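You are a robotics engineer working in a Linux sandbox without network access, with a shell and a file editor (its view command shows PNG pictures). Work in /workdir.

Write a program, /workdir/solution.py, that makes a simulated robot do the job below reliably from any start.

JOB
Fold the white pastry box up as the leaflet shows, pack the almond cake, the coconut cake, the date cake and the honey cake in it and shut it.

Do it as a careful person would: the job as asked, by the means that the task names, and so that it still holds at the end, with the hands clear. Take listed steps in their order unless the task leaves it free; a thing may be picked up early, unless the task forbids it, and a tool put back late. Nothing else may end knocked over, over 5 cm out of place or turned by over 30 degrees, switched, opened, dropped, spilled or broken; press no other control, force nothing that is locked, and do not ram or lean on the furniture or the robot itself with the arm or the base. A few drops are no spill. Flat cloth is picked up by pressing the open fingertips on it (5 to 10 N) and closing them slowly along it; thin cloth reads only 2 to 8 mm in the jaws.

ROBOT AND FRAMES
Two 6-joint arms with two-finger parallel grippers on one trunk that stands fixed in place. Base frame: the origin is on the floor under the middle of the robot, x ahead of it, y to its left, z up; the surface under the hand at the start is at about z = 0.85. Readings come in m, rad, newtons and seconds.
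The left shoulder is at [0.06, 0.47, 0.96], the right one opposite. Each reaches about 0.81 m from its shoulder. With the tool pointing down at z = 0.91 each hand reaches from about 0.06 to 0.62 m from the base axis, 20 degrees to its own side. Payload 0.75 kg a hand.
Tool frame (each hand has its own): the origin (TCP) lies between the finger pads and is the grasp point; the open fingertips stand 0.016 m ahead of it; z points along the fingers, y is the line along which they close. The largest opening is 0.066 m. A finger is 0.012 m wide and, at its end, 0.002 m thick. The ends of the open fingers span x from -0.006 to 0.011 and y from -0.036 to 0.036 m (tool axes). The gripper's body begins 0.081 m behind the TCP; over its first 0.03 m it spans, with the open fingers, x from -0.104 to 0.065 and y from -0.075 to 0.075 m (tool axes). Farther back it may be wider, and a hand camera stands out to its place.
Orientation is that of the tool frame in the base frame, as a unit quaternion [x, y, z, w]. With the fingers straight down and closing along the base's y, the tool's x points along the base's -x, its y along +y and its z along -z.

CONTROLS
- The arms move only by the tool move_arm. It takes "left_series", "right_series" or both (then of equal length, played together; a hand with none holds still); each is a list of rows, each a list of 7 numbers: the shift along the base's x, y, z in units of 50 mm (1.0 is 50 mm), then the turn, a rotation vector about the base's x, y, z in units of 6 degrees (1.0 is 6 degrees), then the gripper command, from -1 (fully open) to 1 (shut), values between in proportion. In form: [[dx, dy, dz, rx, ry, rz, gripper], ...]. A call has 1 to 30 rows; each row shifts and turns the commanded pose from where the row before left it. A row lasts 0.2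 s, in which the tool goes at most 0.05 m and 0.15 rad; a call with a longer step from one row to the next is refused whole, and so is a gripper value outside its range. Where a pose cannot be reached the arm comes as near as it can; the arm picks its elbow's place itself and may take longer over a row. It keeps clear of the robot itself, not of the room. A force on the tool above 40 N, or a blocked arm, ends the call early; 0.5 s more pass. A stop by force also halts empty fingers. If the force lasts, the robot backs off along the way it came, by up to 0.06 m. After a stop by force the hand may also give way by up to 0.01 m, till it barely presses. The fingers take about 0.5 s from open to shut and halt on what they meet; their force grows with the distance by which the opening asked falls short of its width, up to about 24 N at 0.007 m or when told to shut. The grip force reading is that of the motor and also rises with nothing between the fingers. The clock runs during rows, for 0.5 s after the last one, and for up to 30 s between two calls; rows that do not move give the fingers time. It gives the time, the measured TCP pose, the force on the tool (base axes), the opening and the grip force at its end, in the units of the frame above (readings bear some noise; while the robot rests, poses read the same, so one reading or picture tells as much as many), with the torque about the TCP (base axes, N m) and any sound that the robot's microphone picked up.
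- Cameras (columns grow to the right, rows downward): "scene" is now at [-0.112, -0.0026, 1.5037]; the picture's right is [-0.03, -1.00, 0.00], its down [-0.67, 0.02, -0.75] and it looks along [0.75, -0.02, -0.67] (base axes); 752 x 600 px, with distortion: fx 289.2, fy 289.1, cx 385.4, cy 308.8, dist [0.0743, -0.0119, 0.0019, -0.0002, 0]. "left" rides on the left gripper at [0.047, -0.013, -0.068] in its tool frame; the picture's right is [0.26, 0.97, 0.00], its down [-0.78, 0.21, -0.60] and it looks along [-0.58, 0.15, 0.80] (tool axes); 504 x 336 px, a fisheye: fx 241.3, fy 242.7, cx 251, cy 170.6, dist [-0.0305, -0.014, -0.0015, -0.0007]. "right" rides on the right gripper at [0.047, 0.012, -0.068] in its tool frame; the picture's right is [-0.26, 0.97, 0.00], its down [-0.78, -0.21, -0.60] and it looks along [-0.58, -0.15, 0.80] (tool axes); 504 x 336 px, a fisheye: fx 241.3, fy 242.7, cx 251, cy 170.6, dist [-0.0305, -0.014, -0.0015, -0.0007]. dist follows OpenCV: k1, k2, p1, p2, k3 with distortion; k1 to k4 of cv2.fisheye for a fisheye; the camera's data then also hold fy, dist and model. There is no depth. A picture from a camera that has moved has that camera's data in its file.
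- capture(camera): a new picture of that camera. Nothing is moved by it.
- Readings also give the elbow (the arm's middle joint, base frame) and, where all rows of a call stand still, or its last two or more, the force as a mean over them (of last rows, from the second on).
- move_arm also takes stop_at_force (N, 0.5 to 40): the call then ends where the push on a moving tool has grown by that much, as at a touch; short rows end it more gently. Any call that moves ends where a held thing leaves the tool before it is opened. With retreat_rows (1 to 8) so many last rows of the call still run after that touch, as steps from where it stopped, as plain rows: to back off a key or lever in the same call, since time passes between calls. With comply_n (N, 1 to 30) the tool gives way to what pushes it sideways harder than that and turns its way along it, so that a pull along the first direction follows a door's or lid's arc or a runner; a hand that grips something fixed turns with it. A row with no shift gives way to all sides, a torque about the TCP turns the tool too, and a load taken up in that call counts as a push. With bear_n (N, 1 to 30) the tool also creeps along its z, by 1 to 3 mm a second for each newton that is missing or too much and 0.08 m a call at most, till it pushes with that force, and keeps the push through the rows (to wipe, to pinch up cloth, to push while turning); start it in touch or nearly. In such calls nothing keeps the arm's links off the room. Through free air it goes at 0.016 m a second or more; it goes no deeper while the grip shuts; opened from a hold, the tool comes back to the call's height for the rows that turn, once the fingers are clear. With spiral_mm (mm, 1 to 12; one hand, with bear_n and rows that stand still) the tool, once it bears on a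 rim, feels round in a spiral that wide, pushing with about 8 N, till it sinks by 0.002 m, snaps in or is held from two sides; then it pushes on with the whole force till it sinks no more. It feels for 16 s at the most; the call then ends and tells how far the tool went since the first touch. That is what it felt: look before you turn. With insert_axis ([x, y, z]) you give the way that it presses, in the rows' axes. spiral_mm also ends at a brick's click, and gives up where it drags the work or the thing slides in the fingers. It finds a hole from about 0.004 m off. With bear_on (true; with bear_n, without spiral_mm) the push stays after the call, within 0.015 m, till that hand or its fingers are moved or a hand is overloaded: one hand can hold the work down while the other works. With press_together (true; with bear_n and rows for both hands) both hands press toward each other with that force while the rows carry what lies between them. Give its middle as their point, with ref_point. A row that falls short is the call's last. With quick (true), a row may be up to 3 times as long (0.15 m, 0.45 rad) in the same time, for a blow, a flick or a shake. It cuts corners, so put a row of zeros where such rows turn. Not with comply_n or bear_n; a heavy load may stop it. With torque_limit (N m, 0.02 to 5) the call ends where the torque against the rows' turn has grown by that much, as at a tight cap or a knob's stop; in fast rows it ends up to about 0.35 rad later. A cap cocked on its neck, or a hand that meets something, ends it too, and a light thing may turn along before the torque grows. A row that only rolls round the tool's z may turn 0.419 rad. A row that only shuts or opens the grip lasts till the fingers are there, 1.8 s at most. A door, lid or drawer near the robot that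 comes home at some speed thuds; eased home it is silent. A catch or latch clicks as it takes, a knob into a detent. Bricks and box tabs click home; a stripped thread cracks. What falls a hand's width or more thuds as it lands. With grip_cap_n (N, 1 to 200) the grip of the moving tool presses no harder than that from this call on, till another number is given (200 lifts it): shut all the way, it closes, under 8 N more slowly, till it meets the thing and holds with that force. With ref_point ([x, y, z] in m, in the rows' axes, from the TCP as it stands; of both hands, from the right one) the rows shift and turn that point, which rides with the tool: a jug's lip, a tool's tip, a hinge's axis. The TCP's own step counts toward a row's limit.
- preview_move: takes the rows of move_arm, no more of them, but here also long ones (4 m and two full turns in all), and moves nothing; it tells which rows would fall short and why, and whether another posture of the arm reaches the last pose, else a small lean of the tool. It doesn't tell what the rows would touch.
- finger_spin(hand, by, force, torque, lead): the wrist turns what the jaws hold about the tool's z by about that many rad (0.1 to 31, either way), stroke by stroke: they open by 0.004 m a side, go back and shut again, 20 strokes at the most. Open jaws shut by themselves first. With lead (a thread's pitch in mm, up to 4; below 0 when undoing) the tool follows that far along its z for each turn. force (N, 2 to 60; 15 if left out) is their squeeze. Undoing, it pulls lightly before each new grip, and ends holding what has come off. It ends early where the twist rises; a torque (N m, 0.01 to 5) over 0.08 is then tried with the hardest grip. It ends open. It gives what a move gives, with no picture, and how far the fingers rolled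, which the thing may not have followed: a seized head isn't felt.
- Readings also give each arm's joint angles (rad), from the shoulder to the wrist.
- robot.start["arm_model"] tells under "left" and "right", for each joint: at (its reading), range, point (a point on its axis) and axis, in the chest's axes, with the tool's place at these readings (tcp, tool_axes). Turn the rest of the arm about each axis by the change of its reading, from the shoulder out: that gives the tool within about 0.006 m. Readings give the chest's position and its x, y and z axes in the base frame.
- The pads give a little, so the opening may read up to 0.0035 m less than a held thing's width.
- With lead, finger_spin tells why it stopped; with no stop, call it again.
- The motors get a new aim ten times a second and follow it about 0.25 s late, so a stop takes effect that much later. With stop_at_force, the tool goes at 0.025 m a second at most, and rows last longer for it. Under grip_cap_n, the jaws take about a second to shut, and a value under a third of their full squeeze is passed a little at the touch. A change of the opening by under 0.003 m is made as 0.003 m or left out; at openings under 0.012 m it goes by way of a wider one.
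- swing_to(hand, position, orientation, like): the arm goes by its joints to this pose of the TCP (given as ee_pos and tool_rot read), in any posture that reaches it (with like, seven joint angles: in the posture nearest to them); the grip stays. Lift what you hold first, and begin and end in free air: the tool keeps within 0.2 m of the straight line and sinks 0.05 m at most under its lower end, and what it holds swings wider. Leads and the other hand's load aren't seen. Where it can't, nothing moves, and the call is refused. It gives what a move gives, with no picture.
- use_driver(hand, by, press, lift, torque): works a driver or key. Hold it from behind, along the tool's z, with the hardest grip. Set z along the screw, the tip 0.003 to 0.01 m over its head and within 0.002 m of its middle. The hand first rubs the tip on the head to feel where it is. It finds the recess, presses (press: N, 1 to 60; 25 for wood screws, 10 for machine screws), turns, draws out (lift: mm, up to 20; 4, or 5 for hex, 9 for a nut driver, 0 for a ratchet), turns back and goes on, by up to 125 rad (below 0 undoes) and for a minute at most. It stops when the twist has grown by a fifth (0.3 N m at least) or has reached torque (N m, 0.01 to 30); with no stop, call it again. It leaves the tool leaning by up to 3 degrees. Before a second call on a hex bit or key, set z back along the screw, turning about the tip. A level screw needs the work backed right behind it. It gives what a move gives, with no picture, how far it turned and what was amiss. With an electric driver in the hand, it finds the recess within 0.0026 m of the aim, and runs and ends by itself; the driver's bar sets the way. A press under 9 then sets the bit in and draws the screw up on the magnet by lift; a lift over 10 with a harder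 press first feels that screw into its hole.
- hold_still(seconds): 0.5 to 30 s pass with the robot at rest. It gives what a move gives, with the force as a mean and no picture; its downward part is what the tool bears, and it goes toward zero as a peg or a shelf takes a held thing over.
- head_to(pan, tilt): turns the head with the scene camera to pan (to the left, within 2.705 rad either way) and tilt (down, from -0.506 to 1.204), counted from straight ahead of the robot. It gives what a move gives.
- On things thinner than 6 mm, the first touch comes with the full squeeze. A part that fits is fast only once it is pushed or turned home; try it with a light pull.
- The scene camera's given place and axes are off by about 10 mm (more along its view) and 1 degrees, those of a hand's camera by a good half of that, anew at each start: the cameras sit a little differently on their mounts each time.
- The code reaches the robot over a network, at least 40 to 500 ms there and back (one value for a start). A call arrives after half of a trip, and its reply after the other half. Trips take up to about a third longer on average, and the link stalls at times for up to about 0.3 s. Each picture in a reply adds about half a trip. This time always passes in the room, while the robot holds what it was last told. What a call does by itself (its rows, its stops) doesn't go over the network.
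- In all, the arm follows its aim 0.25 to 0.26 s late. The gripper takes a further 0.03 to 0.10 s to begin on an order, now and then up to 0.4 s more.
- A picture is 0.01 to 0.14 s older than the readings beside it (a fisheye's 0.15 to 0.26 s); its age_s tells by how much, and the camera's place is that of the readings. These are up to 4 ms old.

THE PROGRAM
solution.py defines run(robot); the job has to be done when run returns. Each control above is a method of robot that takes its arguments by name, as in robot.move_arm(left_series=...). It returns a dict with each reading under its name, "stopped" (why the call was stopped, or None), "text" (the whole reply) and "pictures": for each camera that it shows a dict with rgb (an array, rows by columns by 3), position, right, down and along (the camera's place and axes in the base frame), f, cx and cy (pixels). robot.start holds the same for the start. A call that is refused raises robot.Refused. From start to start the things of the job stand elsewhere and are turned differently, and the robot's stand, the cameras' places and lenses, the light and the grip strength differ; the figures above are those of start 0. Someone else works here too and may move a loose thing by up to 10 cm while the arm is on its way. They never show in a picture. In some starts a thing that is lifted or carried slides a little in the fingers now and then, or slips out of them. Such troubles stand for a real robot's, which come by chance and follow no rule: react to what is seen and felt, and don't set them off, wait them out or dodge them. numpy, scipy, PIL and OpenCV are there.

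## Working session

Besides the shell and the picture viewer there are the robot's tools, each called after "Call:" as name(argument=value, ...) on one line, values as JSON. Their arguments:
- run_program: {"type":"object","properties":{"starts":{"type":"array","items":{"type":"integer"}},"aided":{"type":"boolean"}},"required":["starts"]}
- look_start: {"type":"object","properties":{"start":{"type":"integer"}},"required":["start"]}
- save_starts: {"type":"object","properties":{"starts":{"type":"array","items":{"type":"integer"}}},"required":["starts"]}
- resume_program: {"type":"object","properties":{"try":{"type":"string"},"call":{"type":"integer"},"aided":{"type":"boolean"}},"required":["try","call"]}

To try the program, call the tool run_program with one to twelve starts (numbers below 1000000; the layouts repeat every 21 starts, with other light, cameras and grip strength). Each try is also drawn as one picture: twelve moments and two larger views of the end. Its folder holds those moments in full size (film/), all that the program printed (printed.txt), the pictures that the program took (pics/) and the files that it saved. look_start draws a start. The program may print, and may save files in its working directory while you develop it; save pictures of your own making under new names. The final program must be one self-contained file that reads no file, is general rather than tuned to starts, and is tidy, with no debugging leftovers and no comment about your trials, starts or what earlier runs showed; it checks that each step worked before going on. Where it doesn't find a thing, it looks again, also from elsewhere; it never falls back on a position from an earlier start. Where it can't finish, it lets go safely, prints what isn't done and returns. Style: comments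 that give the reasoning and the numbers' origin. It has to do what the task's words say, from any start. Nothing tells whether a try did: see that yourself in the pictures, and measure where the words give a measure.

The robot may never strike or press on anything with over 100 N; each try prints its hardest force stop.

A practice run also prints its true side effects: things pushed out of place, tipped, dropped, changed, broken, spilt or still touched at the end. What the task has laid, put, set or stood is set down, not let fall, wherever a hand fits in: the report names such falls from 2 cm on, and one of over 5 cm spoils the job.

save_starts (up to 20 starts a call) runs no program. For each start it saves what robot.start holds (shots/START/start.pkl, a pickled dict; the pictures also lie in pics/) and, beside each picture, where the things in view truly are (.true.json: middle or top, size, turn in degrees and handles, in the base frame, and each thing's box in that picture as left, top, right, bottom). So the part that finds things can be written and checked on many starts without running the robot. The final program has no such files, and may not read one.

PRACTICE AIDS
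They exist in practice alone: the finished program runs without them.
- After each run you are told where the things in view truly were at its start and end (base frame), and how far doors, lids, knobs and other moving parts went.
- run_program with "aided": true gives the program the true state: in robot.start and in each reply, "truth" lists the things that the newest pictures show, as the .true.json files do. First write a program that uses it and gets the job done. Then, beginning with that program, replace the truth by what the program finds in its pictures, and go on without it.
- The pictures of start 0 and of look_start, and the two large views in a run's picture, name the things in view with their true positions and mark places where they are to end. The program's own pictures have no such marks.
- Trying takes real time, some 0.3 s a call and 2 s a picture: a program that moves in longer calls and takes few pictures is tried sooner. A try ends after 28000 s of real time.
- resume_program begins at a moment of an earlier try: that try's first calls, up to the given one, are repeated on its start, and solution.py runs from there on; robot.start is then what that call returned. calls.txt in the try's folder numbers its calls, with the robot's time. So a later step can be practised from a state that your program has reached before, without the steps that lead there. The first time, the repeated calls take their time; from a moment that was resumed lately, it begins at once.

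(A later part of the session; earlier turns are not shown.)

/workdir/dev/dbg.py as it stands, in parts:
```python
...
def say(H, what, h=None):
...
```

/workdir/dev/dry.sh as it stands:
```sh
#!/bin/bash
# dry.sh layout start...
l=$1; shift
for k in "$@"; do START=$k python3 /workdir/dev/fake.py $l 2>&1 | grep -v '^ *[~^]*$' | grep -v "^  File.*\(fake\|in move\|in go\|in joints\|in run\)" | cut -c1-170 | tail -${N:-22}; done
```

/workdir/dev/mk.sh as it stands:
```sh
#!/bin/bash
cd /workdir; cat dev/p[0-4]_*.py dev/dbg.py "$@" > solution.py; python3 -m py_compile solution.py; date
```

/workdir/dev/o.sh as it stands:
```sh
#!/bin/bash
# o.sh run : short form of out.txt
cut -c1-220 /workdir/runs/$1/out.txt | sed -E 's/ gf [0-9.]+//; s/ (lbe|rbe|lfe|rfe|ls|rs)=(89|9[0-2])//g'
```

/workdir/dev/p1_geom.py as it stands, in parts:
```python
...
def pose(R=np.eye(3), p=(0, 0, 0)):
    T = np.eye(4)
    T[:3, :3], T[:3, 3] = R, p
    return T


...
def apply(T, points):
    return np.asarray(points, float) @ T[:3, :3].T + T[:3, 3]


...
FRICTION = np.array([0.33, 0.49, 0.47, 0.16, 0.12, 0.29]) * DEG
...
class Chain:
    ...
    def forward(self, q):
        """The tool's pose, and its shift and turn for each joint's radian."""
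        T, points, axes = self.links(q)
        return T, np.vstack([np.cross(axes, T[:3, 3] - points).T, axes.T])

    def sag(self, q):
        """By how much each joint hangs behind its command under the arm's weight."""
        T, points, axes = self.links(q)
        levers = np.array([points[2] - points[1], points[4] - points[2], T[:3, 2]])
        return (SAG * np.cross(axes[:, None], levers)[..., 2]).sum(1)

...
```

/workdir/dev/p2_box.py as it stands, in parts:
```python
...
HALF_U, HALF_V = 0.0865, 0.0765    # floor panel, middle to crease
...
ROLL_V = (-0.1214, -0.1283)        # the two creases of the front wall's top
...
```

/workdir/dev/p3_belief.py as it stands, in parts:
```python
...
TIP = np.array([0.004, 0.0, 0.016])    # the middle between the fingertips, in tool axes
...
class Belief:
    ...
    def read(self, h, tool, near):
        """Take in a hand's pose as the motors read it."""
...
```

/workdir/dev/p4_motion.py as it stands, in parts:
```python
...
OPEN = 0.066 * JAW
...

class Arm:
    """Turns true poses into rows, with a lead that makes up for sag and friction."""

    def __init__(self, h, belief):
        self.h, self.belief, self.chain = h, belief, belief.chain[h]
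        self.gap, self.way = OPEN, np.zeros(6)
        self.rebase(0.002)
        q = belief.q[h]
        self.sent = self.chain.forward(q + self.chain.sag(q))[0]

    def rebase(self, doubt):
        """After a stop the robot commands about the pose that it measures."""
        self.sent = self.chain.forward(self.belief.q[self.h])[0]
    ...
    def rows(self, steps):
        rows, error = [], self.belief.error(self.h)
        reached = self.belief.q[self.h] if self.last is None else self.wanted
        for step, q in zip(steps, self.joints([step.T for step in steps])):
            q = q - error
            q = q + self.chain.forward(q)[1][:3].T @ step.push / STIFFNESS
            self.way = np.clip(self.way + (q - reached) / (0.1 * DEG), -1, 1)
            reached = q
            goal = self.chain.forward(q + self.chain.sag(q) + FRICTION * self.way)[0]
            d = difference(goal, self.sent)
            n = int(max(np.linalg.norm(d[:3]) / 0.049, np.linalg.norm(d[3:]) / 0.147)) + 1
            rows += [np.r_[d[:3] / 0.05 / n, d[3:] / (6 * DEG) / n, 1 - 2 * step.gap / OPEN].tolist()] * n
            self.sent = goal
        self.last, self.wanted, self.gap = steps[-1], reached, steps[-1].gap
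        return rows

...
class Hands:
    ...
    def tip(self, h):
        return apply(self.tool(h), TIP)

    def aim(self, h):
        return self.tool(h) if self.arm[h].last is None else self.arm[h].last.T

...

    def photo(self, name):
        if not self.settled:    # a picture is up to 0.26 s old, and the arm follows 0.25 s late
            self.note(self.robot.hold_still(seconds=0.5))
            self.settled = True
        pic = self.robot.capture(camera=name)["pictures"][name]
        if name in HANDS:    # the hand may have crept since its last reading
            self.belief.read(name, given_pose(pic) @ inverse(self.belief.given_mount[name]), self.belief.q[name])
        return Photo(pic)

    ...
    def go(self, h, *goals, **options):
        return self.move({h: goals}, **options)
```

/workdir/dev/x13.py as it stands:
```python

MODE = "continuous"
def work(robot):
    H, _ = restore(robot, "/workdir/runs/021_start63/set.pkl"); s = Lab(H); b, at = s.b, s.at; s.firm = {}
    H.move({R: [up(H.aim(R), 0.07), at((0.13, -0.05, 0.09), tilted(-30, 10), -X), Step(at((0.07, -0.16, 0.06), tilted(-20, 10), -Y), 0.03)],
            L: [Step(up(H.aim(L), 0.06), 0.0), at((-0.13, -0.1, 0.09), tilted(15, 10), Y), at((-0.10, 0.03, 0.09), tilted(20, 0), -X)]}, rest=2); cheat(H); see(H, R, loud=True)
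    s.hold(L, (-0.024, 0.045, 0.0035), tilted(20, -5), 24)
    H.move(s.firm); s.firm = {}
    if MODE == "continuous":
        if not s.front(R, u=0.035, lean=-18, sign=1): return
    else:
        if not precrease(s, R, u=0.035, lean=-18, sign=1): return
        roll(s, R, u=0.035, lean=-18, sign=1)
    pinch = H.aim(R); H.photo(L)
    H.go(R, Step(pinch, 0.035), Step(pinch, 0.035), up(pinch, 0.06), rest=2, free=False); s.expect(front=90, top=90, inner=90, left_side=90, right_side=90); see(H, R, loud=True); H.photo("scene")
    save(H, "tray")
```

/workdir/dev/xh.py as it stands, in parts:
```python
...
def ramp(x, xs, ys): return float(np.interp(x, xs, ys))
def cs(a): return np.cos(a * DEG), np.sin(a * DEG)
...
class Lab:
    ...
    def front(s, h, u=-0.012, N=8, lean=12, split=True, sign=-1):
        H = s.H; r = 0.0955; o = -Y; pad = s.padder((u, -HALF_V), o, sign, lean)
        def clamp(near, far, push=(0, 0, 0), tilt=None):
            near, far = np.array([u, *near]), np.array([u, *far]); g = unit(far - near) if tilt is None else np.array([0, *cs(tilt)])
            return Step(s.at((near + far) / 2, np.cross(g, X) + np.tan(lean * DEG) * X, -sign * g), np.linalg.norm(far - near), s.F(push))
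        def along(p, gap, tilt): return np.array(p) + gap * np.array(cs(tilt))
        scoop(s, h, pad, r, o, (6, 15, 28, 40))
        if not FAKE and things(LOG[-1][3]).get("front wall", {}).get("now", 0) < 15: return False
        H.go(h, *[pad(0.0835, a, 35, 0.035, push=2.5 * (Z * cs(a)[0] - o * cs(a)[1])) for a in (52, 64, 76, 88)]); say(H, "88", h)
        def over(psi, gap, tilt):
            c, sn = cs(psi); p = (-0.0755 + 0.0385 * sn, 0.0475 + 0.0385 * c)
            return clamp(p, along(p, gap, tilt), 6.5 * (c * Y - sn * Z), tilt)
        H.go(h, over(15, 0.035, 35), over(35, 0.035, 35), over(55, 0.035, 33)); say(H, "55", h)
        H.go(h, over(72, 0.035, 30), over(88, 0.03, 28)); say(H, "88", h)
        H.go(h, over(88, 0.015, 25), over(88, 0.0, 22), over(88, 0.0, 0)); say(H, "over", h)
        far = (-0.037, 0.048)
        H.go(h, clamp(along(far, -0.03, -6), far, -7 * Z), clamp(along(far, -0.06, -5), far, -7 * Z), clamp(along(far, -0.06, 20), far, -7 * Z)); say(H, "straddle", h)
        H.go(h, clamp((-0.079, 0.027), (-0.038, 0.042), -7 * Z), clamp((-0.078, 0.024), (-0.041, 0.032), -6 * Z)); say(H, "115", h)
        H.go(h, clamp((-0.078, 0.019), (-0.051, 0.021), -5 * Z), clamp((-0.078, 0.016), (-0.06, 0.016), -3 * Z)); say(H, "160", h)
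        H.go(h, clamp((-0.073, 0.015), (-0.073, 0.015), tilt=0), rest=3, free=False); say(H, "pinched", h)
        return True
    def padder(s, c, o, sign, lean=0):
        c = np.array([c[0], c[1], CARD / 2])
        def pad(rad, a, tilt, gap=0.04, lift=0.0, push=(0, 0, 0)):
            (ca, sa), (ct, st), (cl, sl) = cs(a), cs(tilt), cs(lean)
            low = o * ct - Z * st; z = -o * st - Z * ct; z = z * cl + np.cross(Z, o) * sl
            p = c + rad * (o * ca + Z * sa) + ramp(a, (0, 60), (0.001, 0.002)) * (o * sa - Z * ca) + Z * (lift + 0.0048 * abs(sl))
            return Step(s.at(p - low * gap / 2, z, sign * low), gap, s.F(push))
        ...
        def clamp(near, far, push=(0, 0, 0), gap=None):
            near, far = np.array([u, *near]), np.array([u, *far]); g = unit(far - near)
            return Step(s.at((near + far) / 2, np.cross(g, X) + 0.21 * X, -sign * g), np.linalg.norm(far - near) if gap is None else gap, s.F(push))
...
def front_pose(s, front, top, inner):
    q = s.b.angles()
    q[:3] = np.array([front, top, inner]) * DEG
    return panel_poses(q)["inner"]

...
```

Call:
resume_program(try="021_start63", call=52, aided=true)

```text
start 63: the program ran to its end; ended at 163 s after 18 calls; force stops 0; side effects: cake box is still touched; picture: runs/023_start63/film.png
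truly, at the start (base frame, m): white pastry box middle [0.41, 0.189, 0.851], turned -94.0 degrees; almond cake middle [0.371, -0.217, 0.864], turned -14.0 degrees; white pastry box inside top [0.412, 0.189, 0.853], turned -94.0 degrees; coconut cake middle [0.443, -0.173, 0.864], turned -104.0 degrees; date cake middle [0.327, -0.145, 0.863], turned -104.0 degrees; honey cake middle [0.399, -0.101, 0.863], turned -14.0 degrees; white pastry box right front ear middle [0.301, 0.088, 0.851], turned to -0.0 degrees (shut 90.0, open 0.0); white pastry box front wall middle [0.311, 0.196, 0.851], turned to -0.0 degrees (shut 90.0, open 0.0); white pastry box wall top middle [0.285, 0.198, 0.851], turned to -0.0 degrees (shut 90.0, open 0.0); white pastry box inner wall middle [0.26, 0.2, 0.851], turned to -0.0 degrees (shut 90.0, open 0.0); white pastry box right side middle [0.402, 0.08, 0.851], turned to 0.0 degrees (shut 90.0, open 0.0); white pastry box left front ear middle [0.316, 0.305, 0.851], turned to -0.0 degrees (shut 90.0, open 0.0); white pastry box left side middle [0.418, 0.298, 0.851], turned to 0.0 degrees (shut 90.0, open 0.0); white pastry box right back ear middle [0.5, 0.073, 0.851], turned to 0.0 degrees (shut 90.0, open 0.0); white pastry box back wall middle [0.509, 0.182, 0.851], turned to -0.0 degrees (shut 90.0, open 0.0); cake salver middle [0.385, -0.159, 0.853], turned -59.0 degrees
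truly, at the end (base frame, m): white pastry box middle [0.42, 0.096, 0.851], turned -92.0 degrees; almond cake middle [0.371, -0.217, 0.864], turned -14.0 degrees; white pastry box inside top [0.422, 0.096, 0.853], turned -92.0 degrees; coconut cake middle [0.443, -0.173, 0.864], turned -104.0 degrees; date cake middle [0.327, -0.145, 0.863], turned -104.0 degrees; honey cake middle [0.399, -0.101, 0.863], turned -14.0 degrees; white pastry box left back ear middle [0.5, 0.154, 0.874], turned to 79.6 degrees (shut 90.0, open 0.0); white pastry box back wall middle [0.519, 0.092, 0.851], turned to 0.2 degrees (shut 90.0, open 0.0); white pastry box inner wall middle [0.297, 0.1, 0.905], turned to 2.0 degrees (shut 90.0, open 0.0); white pastry box left side middle [0.423, 0.182, 0.874], turned to 90.2 degrees (shut 90.0, open 0.0); white pastry box right front ear middle [0.344, 0.041, 0.873], turned to 89.5 degrees (shut 90.0, open 0.0); white pastry box wall top middle [0.306, 0.1, 0.881], turned to 32.5 degrees (shut 90.0, open 0.0); white pastry box front wall middle [0.325, 0.099, 0.865], turned to 35.9 degrees (shut 90.0, open 0.0); white pastry box right back ear middle [0.49, 0.033, 0.873], turned to 92.0 degrees (shut 90.0, open 0.0); white pastry box right side middle [0.417, 0.01, 0.874], turned to 91.9 degrees (shut 90.0, open 0.0); white pastry box left front ear middle [0.35, 0.156, 0.874], turned to 92.0 degrees (shut 90.0, open 0.0)
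truly, parts that move: white pastry box right front ear turns from 90 (shut) to 0 (open) degrees: -0 at the start, -0 to 91 on the way, 89.5 at the end; white pastry box front wall turns from 90 (shut) to 0 (open) degrees: -0 at the start, -0 to 90.6 on the way, 35.9 at the end; white pastry box wall top turns from 90 (shut) to 0 (open) degrees: -0 at the start, -0 to 77.9 on the way, 32.5 at the end; white pastry box inner wall turns from 90 (shut) to 0 (open) degrees: -0 at the start, -0 to 15 on the way, 2 at the end; white pastry box right side turns from 90 (shut) to 0 (open) degrees: 0 at the start, 0 to 91.9 on the way, 91.9 at the end; white pastry box left front ear turns from 90 (shut) to 0 (open) degrees: -0 at the start, -0 to 92 on the way, 92 at the end; white pastry box left side turns from 90 (shut) to 0 (open) degrees: 0 at the start, 0 to 90.2 on the way, 90.2 at the end; white pastry box right back ear turns from 90 (shut) to 0 (open) degrees: 0 at the start, 0 to 92.1 on the way, 92 at the end
checkpoint tray call 70
```

```bash
cd /workdir; dev/o.sh $(ls runs | tail -1)
```

```text
[54 t=135] see right  match 0.67 est 420.0,96.0,-92.0  box 420,96,-92 wt=12 
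[55 t=139] hold 30 tip -22.6,43.7,2.3 off 1.4,-1.3,-1.2 F 0,1,19 op 0.0 box 420,96,-92 lbe=80 wt=12 
[57 t=142] under tip 34.4,-152.4,17.1 off -0.6,-0.3,3.0 F 8,-3,1 op 30.5 box 420,96,-92 iw=4 lbe=80 wt=15 
[58 t=144] scooped tip 33.0,-126.4,55.4 off -2.0,-4.4,-2.7 F -1,-2,-6 op 30.5 box 420,96,-92 fw=23 iw=9 lbe=80 wt=26 
[59 t=146] 88 tip 37.8,-61.9,99.8 off 2.8,5.2,3.5 F 8,-4,-0 op 34.7 box 420,96,-92 fw=75 iw=8 lbe=80 wt=24 
[60 t=147] 55 tip 43.7,-18.5,79.4 off 8.7,10.8,0.2 F 9,-5,2 op 34.7 box 420,96,-92 fw=91 iw=15 lbe=80 wt=48 
[61 t=149] 88 tip 41.8,-16.0,55.8 off 6.8,7.8,-0.1 F 8,-3,2 op 30.1 box 420,96,-92 fw=88 iw=15 lbe=80 wt=78 
[62 t=151] over tip 38.7,-34.8,44.6 off 3.7,2.3,-4.2 F 10,-7,-1 op 0.0 box 420,96,-92 fw=47 iw=3 lbe=80 wt=43 
[63 t=153] straddle tip 38.0,-67.3,24.8 off 3.0,-2.1,-12.9 F -10,4,-0 op 59.3 box 420,96,-92 fw=26 iw=2 lbe=80 wt=33 
[64 t=155] 115 tip 38.4,-59.7,22.7 off 3.4,-0.2,-5.3 F 8,-5,-0 op 37.9 box 420,96,-92 fw=36 iw=2 lbe=80 wt=32 
[65 t=156] 160 tip 36.8,-67.9,15.0 off 1.8,1.1,-1.0 F 8,-4,-1 op 18.3 box 420,96,-92 fw=36 iw=2 lbe=80 wt=32 
[66 t=158] pinched tip 35.7,-71.8,14.9 off 0.7,1.2,-0.1 F -8,5,2 op 2.0 box 420,96,-92 fw=36 iw=2 lbe=80 wt=32 
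[69 t=161] see right  match 0.56 est 420.0,96.0,-92.0  box 420,96,-92 fw=36 iw=2 lbe=80 wt=32 
```

```bash
cd /workdir; python3 - <<'E'
s=open('dev/p4_motion.py').read()
s=s.replace("            goal = self.chain.forward(q + self.chain.sag(q) + FRICTION * self.way)[0]\n","            goal = pose(p=self.bias) @ self.chain.forward(q + self.chain.sag(q) + FRICTION * self.way)[0]\n")
s=s.replace('''class Arm:
    """Turns true poses into rows, with a lead that makes up for sag and friction."""
''','''class Arm:
    """Turns true poses into rows, with a lead that makes up for sag and friction."""

    bias = np.zeros(3)
''')
s=s.replace('''    def photo(self, name):''','''    def trim(self, h, axes=(1, 1, 0)):
        """Under load the hand strays from its aim: lead the next rows by most of that."""
        self.arm[h].bias = self.arm[h].bias + 0.8 * np.array(axes) * (apply(self.aim(h), TIP) - self.tip(h))

    def photo(self, name):''')
open('dev/p4_motion.py','w').write(s)
s=open('dev/xh.py').read()
a=s.index("        H.go(h, *[pad(0.0835, a, 35, 0.035"); b=s.index("        return True\n    def padder")
s=s[:a]+'''        H.go(h, *[pad(0.078, a, 35, 0.035, push=1.5 * (Z * cs(a)[0] - o * cs(a)[1])) for a in (52, 64, 76, 90)]); say(H, "88", h); H.trim(h)
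        def over(psi, gap, tilt):
            c, sn = cs(psi); p = (-0.0755 + 0.032 * sn, 0.0475 + 0.032 * c)
            return clamp(p, along(p, gap, tilt), 3 * c * Y - 7 * sn * Z, tilt)
        H.go(h, over(20, 0.025, 35), over(40, 0.012, 33), over(58, 0.0, 30)); say(H, "58", h); H.trim(h)
        H.go(h, over(75, 0.0, 20), over(92, 0.0, 5), rest=1); say(H, "92", h); H.trim(h)
        far = (-0.042, 0.047)
        H.go(h, *[clamp(along(far, -g, -6), far, -8 * Z) for g in (0.012, 0.024, 0.036, 0.048, 0.056)], clamp(along(far, -0.056, 20), far, -8 * Z)); say(H, "straddle", h); H.trim(h)
        H.go(h, clamp((-0.079, 0.030), (-0.042, 0.044), 2 * Y - 8 * Z), clamp((-0.078, 0.026), (-0.045, 0.034), 2 * Y - 7 * Z)); say(H, "115", h)
        H.go(h, clamp((-0.078, 0.021), (-0.052, 0.023), -5 * Z), clamp((-0.078, 0.017), (-0.06, 0.017), -3 * Z)); say(H, "160", h)
        H.go(h, clamp((-0.073, 0.015), (-0.073, 0.015), tilt=0), rest=3, free=False); say(H, "pinched", h); H.arm[h].bias = np.zeros(3)
'''+s[b:]
open('dev/xh.py','w').write(s)
E
sed -i 's/at((-0.10, 0.03, 0.09), tilted(20, 0), -X)/at((-0.06, 0.02, 0.09), tilted(20, 0), -X)/; s/(-0.024, 0.045, 0.0035), tilted(20, -5)/(-0.024, 0.035, 0.0035), tilted(22, -5)/' dev/x13.py
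dev/mk.sh dev/xh.py dev/x13.py; FROM=runs/021_start63:52 dev/dry.sh 0 63
```

```text
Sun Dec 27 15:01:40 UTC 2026
call 64 line 886 go/front: row 3/3 hands 18 mm L bar R bar
call 65 line 887 go/front: row 1/1 hands 20 mm L bar R bar
call 67 line 1018 go/work: row 1/4 hands 20 mm L bar R bar
checkpoint tray call 69
end: call 69 time 156
```

Call:
resume_program(try="021_start63", call=52, aided=true)

```text
start 63: the program ran to its end; ended at 162 s after 17 calls; force stops 0; side effects: cake box is still touched; picture: runs/024_start63/film.png
truly, at the start (base frame, m): white pastry box middle [0.41, 0.189, 0.851], turned -94.0 degrees; almond cake middle [0.371, -0.217, 0.864], turned -14.0 degrees; white pastry box inside top [0.412, 0.189, 0.853], turned -94.0 degrees; coconut cake middle [0.443, -0.173, 0.864], turned -104.0 degrees; date cake middle [0.327, -0.145, 0.863], turned -104.0 degrees; honey cake middle [0.399, -0.101, 0.863], turned -14.0 degrees; white pastry box right front ear middle [0.301, 0.088, 0.851], turned to -0.0 degrees (shut 90.0, open 0.0); white pastry box front wall middle [0.311, 0.196, 0.851], turned to -0.0 degrees (shut 90.0, open 0.0); white pastry box wall top middle [0.285, 0.198, 0.851], turned to -0.0 degrees (shut 90.0, open 0.0); white pastry box inner wall middle [0.26, 0.2, 0.851], turned to -0.0 degrees (shut 90.0, open 0.0); white pastry box right side middle [0.402, 0.08, 0.851], turned to 0.0 degrees (shut 90.0, open 0.0); white pastry box left front ear middle [0.316, 0.305, 0.851], turned to -0.0 degrees (shut 90.0, open 0.0); white pastry box left side middle [0.418, 0.298, 0.851], turned to 0.0 degrees (shut 90.0, open 0.0); white pastry box right back ear middle [0.5, 0.073, 0.851], turned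 to 0.0 degrees (shut 90.0, open 0.0); white pastry box back wall middle [0.509, 0.182, 0.851], turned to -0.0 degrees (shut 90.0, open 0.0); cake salver middle [0.385, -0.159, 0.853], turned -59.0 degrees
truly, at the end (base frame, m): white pastry box middle [0.42, 0.096, 0.851], turned -92.0 degrees; almond cake middle [0.371, -0.217, 0.864], turned -14.0 degrees; white pastry box inside top [0.422, 0.096, 0.853], turned -92.0 degrees; coconut cake middle [0.443, -0.173, 0.864], turned -104.0 degrees; date cake middle [0.327, -0.145, 0.863], turned -104.0 degrees; honey cake middle [0.399, -0.101, 0.863], turned -14.0 degrees; white pastry box left back ear middle [0.494, 0.154, 0.874], turned to 92.2 degrees (shut 90.0, open 0.0); white pastry box left side middle [0.423, 0.182, 0.874], turned to 89.8 degrees (shut 90.0, open 0.0); white pastry box back wall middle [0.519, 0.092, 0.851], turned to 0.1 degrees (shut 90.0, open 0.0); white pastry box right front ear middle [0.345, 0.041, 0.873], turned to 91.0 degrees (shut 90.0, open 0.0); white pastry box inner wall middle [0.283, 0.101, 0.893], turned to 1.6 degrees (shut 90.0, open 0.0); white pastry box wall top middle [0.301, 0.1, 0.876], turned to 12.6 degrees (shut 90.0, open 0.0); white pastry box front wall middle [0.324, 0.099, 0.862], turned to 28.8 degrees (shut 90.0, open 0.0); white pastry box right back ear middle [0.49, 0.033, 0.873], turned to 92.0 degrees (shut 90.0, open 0.0); white pastry box right side middle [0.417, 0.01, 0.874], turned to 92.0 degrees (shut 90.0, open 0.0); white pastry box left front ear middle [0.35, 0.156, 0.874], turned to 91.9 degrees (shut 90.0, open 0.0)
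truly, parts that move: white pastry box right front ear turns from 90 (shut) to 0 (open) degrees: -0 at the start, -0 to 97 on the way, 91 at the end; white pastry box front wall turns from 90 (shut) to 0 (open) degrees: -0 at the start, -0 to 75.1 on the way, 28.8 at the end; white pastry box wall top turns from 90 (shut) to 0 (open) degrees: -0 at the start, -0 to 26.5 on the way, 12.6 at the end; white pastry box inner wall turns from 90 (shut) to 0 (open) degrees: -0 at the start, -0 to 9.1 on the way, 1.6 at the end; white pastry box right side turns from 90 (shut) to 0 (open) degrees: 0 at the start, 0 to 92 on the way, 92 at the end; white pastry box left front ear turns from 90 (shut) to 0 (open) degrees: -0 at the start, -0 to 92 on the way, 91.9 at the end; white pastry box left side turns from 90 (shut) to 0 (open) degrees: 0 at the start, 0 to 89.8 on the way, 89.8 at the end; white pastry box right back ear turns from 90 (shut) to 0 (open) degrees: 0 at the start, 0 to 92.1 on the way, 92 at the end
checkpoint tray call 69
```

```bash
cd /workdir; dev/o.sh $(ls runs | tail -1)
```

```text
[54 t=135] see right  match 0.66 est 420.0,96.0,-92.0  box 420,96,-92 wt=12 
[55 t=138] hold 29 tip -21.9,32.9,2.2 off 2.1,-2.1,-1.3 F 1,1,20 op 0.0 box 420,96,-92 wt=12 
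[57 t=142] under tip 34.9,-152.6,16.9 off -0.1,-0.4,2.8 F 6,-2,1 op 30.1 box 420,96,-92 fw=2 iw=4 wt=15 
[58 t=144] scooped tip 33.3,-125.1,55.8 off -1.7,-3.0,-2.3 F -1,-3,-5 op 30.5 box 420,96,-92 fw=24 iw=9 wt=26 
[59 t=146] 88 tip 35.3,-63.5,93.4 off 0.3,0.7,2.5 F 7,-4,-1 op 34.7 box 420,96,-92 fw=75 iw=8 wt=25 
[60 t=147] 58 tip 41.2,-42.4,59.1 off 6.2,6.0,-5.3 F 8,-4,0 op 0.0 box 420,96,-92 fw=39 iw=2 wt=13 
[61 t=150] 92 tip 34.1,-47.6,39.8 off -0.9,-4.1,-6.6 F 9,-6,-0 op 0.0 box 420,96,-92 fw=39 iw=2 wt=13 
[62 t=153] straddle tip 34.8,-73.4,23.7 off -0.2,-5.1,-13.8 F -9,4,0 op 55.8 box 420,96,-92 fw=26 iw=2 wt=13 
[63 t=154] 115 tip 37.8,-51.9,23.6 off 2.8,9.6,-6.4 F 8,-4,-1 op 34.4 box 420,96,-92 fw=29 iw=2 rfe=97 wt=13 
[64 t=156] 160 tip 32.9,-65.9,16.0 off -2.1,3.1,-1.0 F 8,-7,-0 op 17.6 box 420,96,-92 fw=29 iw=2 wt=13 
[65 t=158] pinched tip 31.7,-70.4,15.7 off -3.3,2.6,0.7 F -3,3,1 op 2.0 box 420,96,-92 fw=29 iw=2 wt=13 
[68 t=160] see right  match 0.52 est 420.0,96.0,-92.1  box 420,96,-92 fw=29 iw=2 wt=13 
```

```bash
cd /workdir; python3 - <<'E'
s=open('dev/xh.py').read()
s=s.replace("over(20, 0.025, 35), over(40, 0.012, 33), over(58, 0.0, 30))","over(20, 0.035, 35), over(40, 0.035, 35), over(58, 0.035, 35))")
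s=s.replace("""H.go(h, over(75, 0.0, 20), over(92, 0.0, 5), rest=1); say(H, "92", h); H.trim(h)""","""H.go(h, over(75, 0.035, 32), over(92, 0.035, 30)); say(H, "92", h); H.trim(h)
        H.go(h, over(92, 0.024, 28), over(92, 0.012, 26), over(92, 0.0, 24), over(92, 0.0, 3)); say(H, "shut", h); H.trim(h)""")
open('dev/xh.py','w').write(s)
E
dev/mk.sh dev/xh.py dev/x13.py; FROM=runs/021_start63:52 dev/dry.sh 0 63
```

```text
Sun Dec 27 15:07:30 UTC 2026
call 65 line 887 go/front: row 3/3 hands 18 mm L bar R bar
call 66 line 888 go/front: row 1/1 hands 20 mm L bar R bar
call 68 line 1019 go/work: row 1/4 hands 20 mm L bar R bar
checkpoint tray call 70
end: call 70 time 157
```

Call:
resume_program(try="021_start63", call=52, aided=true)

```text
start 63: the program ran to its end; ended at 164 s after 18 calls; force stops 0; side effects: cake box is still touched; picture: runs/025_start63/film.png
truly, at the start (base frame, m): white pastry box middle [0.41, 0.189, 0.851], turned -94.0 degrees; almond cake middle [0.371, -0.217, 0.864], turned -14.0 degrees; white pastry box inside top [0.412, 0.189, 0.853], turned -94.0 degrees; coconut cake middle [0.443, -0.173, 0.864], turned -104.0 degrees; date cake middle [0.327, -0.145, 0.863], turned -104.0 degrees; honey cake middle [0.399, -0.101, 0.863], turned -14.0 degrees; white pastry box right front ear middle [0.301, 0.088, 0.851], turned to -0.0 degrees (shut 90.0, open 0.0); white pastry box front wall middle [0.311, 0.196, 0.851], turned to -0.0 degrees (shut 90.0, open 0.0); white pastry box wall top middle [0.285, 0.198, 0.851], turned to -0.0 degrees (shut 90.0, open 0.0); white pastry box inner wall middle [0.26, 0.2, 0.851], turned to -0.0 degrees (shut 90.0, open 0.0); white pastry box right side middle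 [0.402, 0.08, 0.851], turned to 0.0 degrees (shut 90.0, open 0.0); white pastry box left front ear middle [0.316, 0.305, 0.851], turned to -0.0 degrees (shut 90.0, open 0.0); white pastry box left side middle [0.418, 0.298, 0.851], turned to 0.0 degrees (shut 90.0, open 0.0); white pastry box right back ear middle [0.5, 0.073, 0.851], turned to 0.0 degrees (shut 90.0, open 0.0); white pastry box back wall middle [0.509, 0.182, 0.851], turned to -0.0 degrees (shut 90.0, open 0.0); cake salver middle [0.385, -0.159, 0.853], turned -59.0 degrees
truly, at the end (base frame, m): white pastry box middle [0.421, 0.096, 0.851], turned -92.0 degrees; almond cake middle [0.371, -0.217, 0.864], turned -14.0 degrees; white pastry box inside top [0.423, 0.096, 0.853], turned -92.0 degrees; coconut cake middle [0.443, -0.173, 0.864], turned -104.0 degrees; date cake middle [0.327, -0.145, 0.863], turned -104.0 degrees; honey cake middle [0.399, -0.101, 0.863], turned -14.0 degrees; white pastry box left back ear middle [0.496, 0.159, 0.878], turned to 92.2 degrees (shut 90.0, open 0.0); white pastry box right front ear middle [0.346, 0.036, 0.879], turned to 91.0 degrees (shut 90.0, open 0.0); white pastry box back wall middle [0.52, 0.092, 0.851], turned to 0.2 degrees (shut 90.0, open 0.0); white pastry box inner wall middle [0.302, 0.101, 0.899], turned to 1.7 degrees (shut 90.0, open 0.0); white pastry box left side middle [0.424, 0.187, 0.874], turned to 78.4 degrees (shut 90.0, open 0.0); white pastry box wall top middle [0.303, 0.101, 0.873], turned to 61.9 degrees (shut 90.0, open 0.0); white pastry box front wall middle [0.324, 0.1, 0.861], turned to 24.0 degrees (shut 90.0, open 0.0); white pastry box right back ear middle [0.491, 0.028, 0.878], turned to 92.0 degrees (shut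 90.0, open 0.0); white pastry box right side middle [0.418, 0.005, 0.874], turned to 79.0 degrees (shut 90.0, open 0.0); white pastry box left front ear middle [0.351, 0.162, 0.879], turned to 92.2 degrees (shut 90.0, open 0.0)
truly, parts that move: white pastry box right front ear turns from 90 (shut) to 0 (open) degrees: -0 at the start, -0 to 136.5 on the way, 91 at the end; white pastry box front wall turns from 90 (shut) to 0 (open) degrees: -0 at the start, -0 to 90.6 on the way, 24 at the end; white pastry box wall top turns from 90 (shut) to 0 (open) degrees: -0 at the start, -0 to 144 on the way, 61.9 at the end; white pastry box inner wall turns from 90 (shut) to 0 (open) degrees: -0 at the start, -0 to 14.1 on the way, 1.7 at the end; white pastry box right side turns from 90 (shut) to 0 (open) degrees: 0 at the start, 0 to 91.9 on the way, 79 at the end; white pastry box left front ear turns from 90 (shut) to 0 (open) degrees: -0 at the start, -0 to 136.5 on the way, 92.2 at the end; white pastry box left side turns from 90 (shut) to 0 (open) degrees: 0 at the start, 0 to 90.8 on the way, 78.4 at the end; white pastry box right back ear turns from 90 (shut) to 0 (open) degrees: 0 at the start, 0 to 92.1 on the way, 92 at the end
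checkpoint tray call 70
```

```bash
cd /workdir; dev/o.sh $(ls runs | tail -1)
```

```text
[54 t=135] see right  match 0.66 est 420.0,96.0,-92.0  box 420,96,-92 wt=12 
[55 t=138] hold 30 tip -22.8,33.7,2.3 off 1.2,-1.3,-1.2 F -0,-0,19 op 0.0 box 420,96,-92 wt=12 
[57 t=142] under tip 34.6,-153.3,16.9 off -0.4,-1.1,2.8 F 6,-4,1 op 30.1 box 420,96,-92 iw=4 wt=15 
[58 t=144] scooped tip 33.0,-126.7,55.0 off -2.0,-4.7,-3.0 F -0,-3,-5 op 30.5 box 420,96,-92 fw=23 iw=9 wt=27 
[59 t=146] 88 tip 36.5,-63.5,93.3 off 1.5,0.7,2.4 F 7,-4,-0 op 34.7 box 420,96,-92 fw=75 iw=8 wt=25 
[60 t=147] 58 tip 36.7,-31.7,77.6 off 1.7,2.3,3.2 F 8,-5,5 op 34.4 box 420,96,-92 fw=91 iw=14 wt=42 
[61 t=148] 92 tip 36.6,-25.1,56.1 off 1.6,3.3,1.0 F 6,-2,4 op 34.1 box 420,96,-92 fw=89 iw=14 wt=79 
[62 t=151] shut tip 35.3,-44.7,45.9 off 0.3,-1.2,-0.5 F 9,-4,2 op 0.0 box 420,96,-92 fw=75 iw=11 wt=95 
[63 t=154] straddle tip 28.8,-91.2,28.4 off -6.2,-22.9,-9.0 F -6,-2,2 op 56.1 box 420,96,-92 fw=7 iw=6 lfe=88 wt=96 
[64 t=156] 115 tip 26.4,-64.8,33.0 off -8.6,-3.3,3.0 F 5,-8,3 op 34.7 box 421,96,-92 fw=29 iw=9 lfe=132 ls=83 rfe=132 rs=83 wt=135 
[65 t=157] 160 tip 35.6,-51.8,22.2 off 0.6,17.2,5.2 F 8,-4,3 op 18.3 box 421,96,-92 fw=32 iw=10 lfe=136 ls=79 rfe=136 rs=79 wt=144 
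[66 t=159] pinched tip 35.2,-60.7,12.2 off 0.2,12.3,-2.8 F -9,6,-0 op 0.0 box 421,96,-92 fw=30 iw=3 ls=78 rfe=129 rs=79 wt=76 
[69 t=162] see right  match 0.49 est 421.1,96.0,-92.0  box 421,96,-92 fw=24 iw=2 ls=78 rs=79 wt=62 
```

```bash
cd /workdir; python3 - <<'E'
s=open('dev/xh.py').read()
a=s.index("""        H.go(h, over(75, 0.035, 32), over(92, 0.035, 30))"""); b=s.index("        return True\n    def padder")
s=s[:a]+'''        H.go(h, over(75, 0.035, 32), over(98, 0.035, 30), rest=8); say(H, "98", h); H.arm[h].bias = np.zeros(3)
        def wide(p, tilt, push=(0, 0, 0)): return clamp(p, along(p, OPEN, tilt), push, tilt)
        def roof(front, top, inner, rho=0.034): return apply(front_pose(s, front, top, inner), (u, ROLL_V[1] - rho, -0.0014))[1:]
        def face(front, r): return (-HALF_V - r * cs(front)[0] - 0.0014 * cs(front)[1], 0.0014 + r * cs(front)[1] - 0.0014 * cs(front)[0])
        back = [clamp(p, along(p, g, t), tilt=t) for p, g, t in (((-0.05, 0.066), 0.04, 35), ((-0.066, 0.077), 0.05, 38), ((-0.095, 0.074), 0.06, 42))]
        H.go(h, *back, wide((-0.118, 0.058), 46), wide((-0.122, 0.028), 50), wide(face(25, 0.034), 50), free=False); say(H, "released", h)
        H.go(h, *[wide(face(a, 0.034), ramp(a, (40, 80), (50, 56)), 3.5 * (Z * cs(a)[0] + Y * cs(a)[1])) for a in (45, 60, 75, 91)], rest=1); say(H, "wall up", h); H.trim(h, (1, 1, 1))
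        H.go(h, clamp(face(91, 0.034), roof(91, 55, 5), 3 * Y), clamp(face(91, 0.034), roof(91, 72, 12), 3 * Y - 3 * Z), clamp(face(91, 0.033), roof(91, 90, 15), 2 * Y - 6 * Z), rest=1); say(H, "105", h)
        H.go(h, clamp(face(91, 0.031), roof(91, 92, 30), 2 * Y - 7 * Z), clamp(face(91, 0.028), roof(91, 92, 45), Y - 7 * Z), rest=1); say(H, "135", h)
        H.go(h, clamp(face(91, 0.024), roof(91, 92, 62), -5 * Z), clamp(face(91, 0.019), roof(91, 92, 78), -3 * Z), rest=1); say(H, "168", h)
        H.go(h, clamp((-0.073, 0.014), (-0.073, 0.014), tilt=0), rest=3, free=False); say(H, "pinched", h); H.arm[h].bias = np.zeros(3)
'''+s[b:]
open('dev/xh.py','w').write(s)
E
dev/mk.sh dev/xh.py dev/x13.py; FROM=runs/021_start63:52 dev/dry.sh 0 63
```

```text
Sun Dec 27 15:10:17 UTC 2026
Traceback (most recent call last):
  File "/workdir/solution.py", line 1018, in work
    if not s.front(R, u=0.035, lean=-18, sign=1): return
  File "/workdir/solution.py", line 888, in front
    H.go(h, *[wide(face(a, 0.034), ramp(a, (40, 80), (50, 56)), 3.5 * (Z * cs(a)[0] + Y * cs(a)[1])) for a in (45, 60, 75, 91)], rest=1); say(H, "wall up", h); H.trim(h, 
  File "/workdir/solution.py", line 749, in call
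    r = getattr(self.robot, name)(**kw)
AssertionError: [0.17583560627402628, -0.007253071800686073, 0.006438505949355466, -0.08548621976529891, -0.1266401368075691, 0.06807377242275413, -1.0000000000000004]
```

```bash
cd /workdir; sed -i 's/1 - 2 \* step.gap \/ OPEN\]/max(-1, 1 - 2 * step.gap \/ OPEN)]/' dev/p4_motion.py; dev/mk.sh dev/xh.py dev/x13.py; FROM=runs/021_start63:52 dev/dry.sh 0 63
```

```text
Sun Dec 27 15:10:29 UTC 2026
call 65 line 890 go/front: row 3/4 hands 17 mm L bar R bar
call 66 line 891 go/front: row 3/3 hands 2 mm L bar R d405
Traceback (most recent call last):
  File "/workdir/solution.py", line 1018, in work
    if not s.front(R, u=0.035, lean=-18, sign=1): return
  File "/workdir/solution.py", line 891, in front
    H.go(h, clamp(face(91, 0.024), roof(91, 92, 62), -5 * Z), clamp(face(91, 0.019), roof(91, 92, 78), -3 * Z), rest=1); say(H, "168", h)
<run_path>.Trouble: the right hand does not reach [0.365 0.068 0.886]
```

```bash
cd /workdir; ls; ls dev; wc -l dev/*.py; cat dev/mk.sh dev/dry.sh dev/o.sh
```

```text
__pycache__
dev
pics
runs
shots
solution.py
start0
v
cam.py
clear.py
dbg.py
dry.sh
errfit.py
fake.py
fr.py
fr2.py
fr3.py
fr4.py
leaf.py
lib.py
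mk.sh
o.sh
p1_geom.py
p2_box.py
p3_belief.py
p4_motion.py
pics.py
rect.py
rect2.py
t1.py
t2.py
t3.py
t4.py
t5.py
t6.py
t7.py
t8.py
t9.py
tips.py
x1.py
x10.py
x11.py
x12.py
x13.py
x2.py
x3.py
x4.py
x5.py
x6.py
x7.py
x8.py
x9.py
xh.py
xl.py
    33 dev/cam.py
    23 dev/clear.py
    74 dev/dbg.py
    30 dev/errfit.py
    57 dev/fake.py
    23 dev/fr.py
    28 dev/fr2.py
    50 dev/fr3.py
    26 dev/fr4.py
    11 dev/leaf.py
    21 dev/lib.py
   171 dev/p1_geom.py
   245 dev/p2_box.py
   151 dev/p3_belief.py
   164 dev/p4_motion.py
    17 dev/pics.py
    13 dev/rect.py
    54 dev/rect2.py
    33 dev/t1.py
    14 dev/t2.py
    57 dev/t3.py
    18 dev/t4.py
    10 dev/t5.py
     9 dev/t6.py
    15 dev/t7.py
    16 dev/t8.py
    18 dev/t9.py
    21 dev/tips.py
    77 dev/x1.py
    14 dev/x10.py
    21 dev/x11.py
    44 dev/x12.py
    16 dev/x13.py
    36 dev/x2.py
    93 dev/x3.py
    77 dev/x4.py
    80 dev/x5.py
    72 dev/x6.py
    27 dev/x7.py
    15 dev/x8.py
   121 dev/x9.py
   203 dev/xh.py
    59 dev/xl.py
  2357 total
#!/bin/bash
cd /workdir; cat dev/p[0-4]_*.py dev/dbg.py "$@" > solution.py; python3 -m py_compile solution.py; date
#!/bin/bash
# dry.sh layout start...
l=$1; shift
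for k in "$@"; do START=$k python3 /workdir/dev/fake.py $l 2>&1 | grep -v '^ *[~^]*$' | grep -v "^  File.*\(fake\|in move\|in go\|in joints\|in run\)" | cut -c1-170 | tail -${N:-22}; done
#!/bin/bash
# o.sh run : short form of out.txt
cut -c1-220 /workdir/runs/$1/out.txt | sed -E 's/ gf [0-9.]+//; s/ (lbe|rbe|lfe|rfe|ls|rs)=(89|9[0-2])//g'
```

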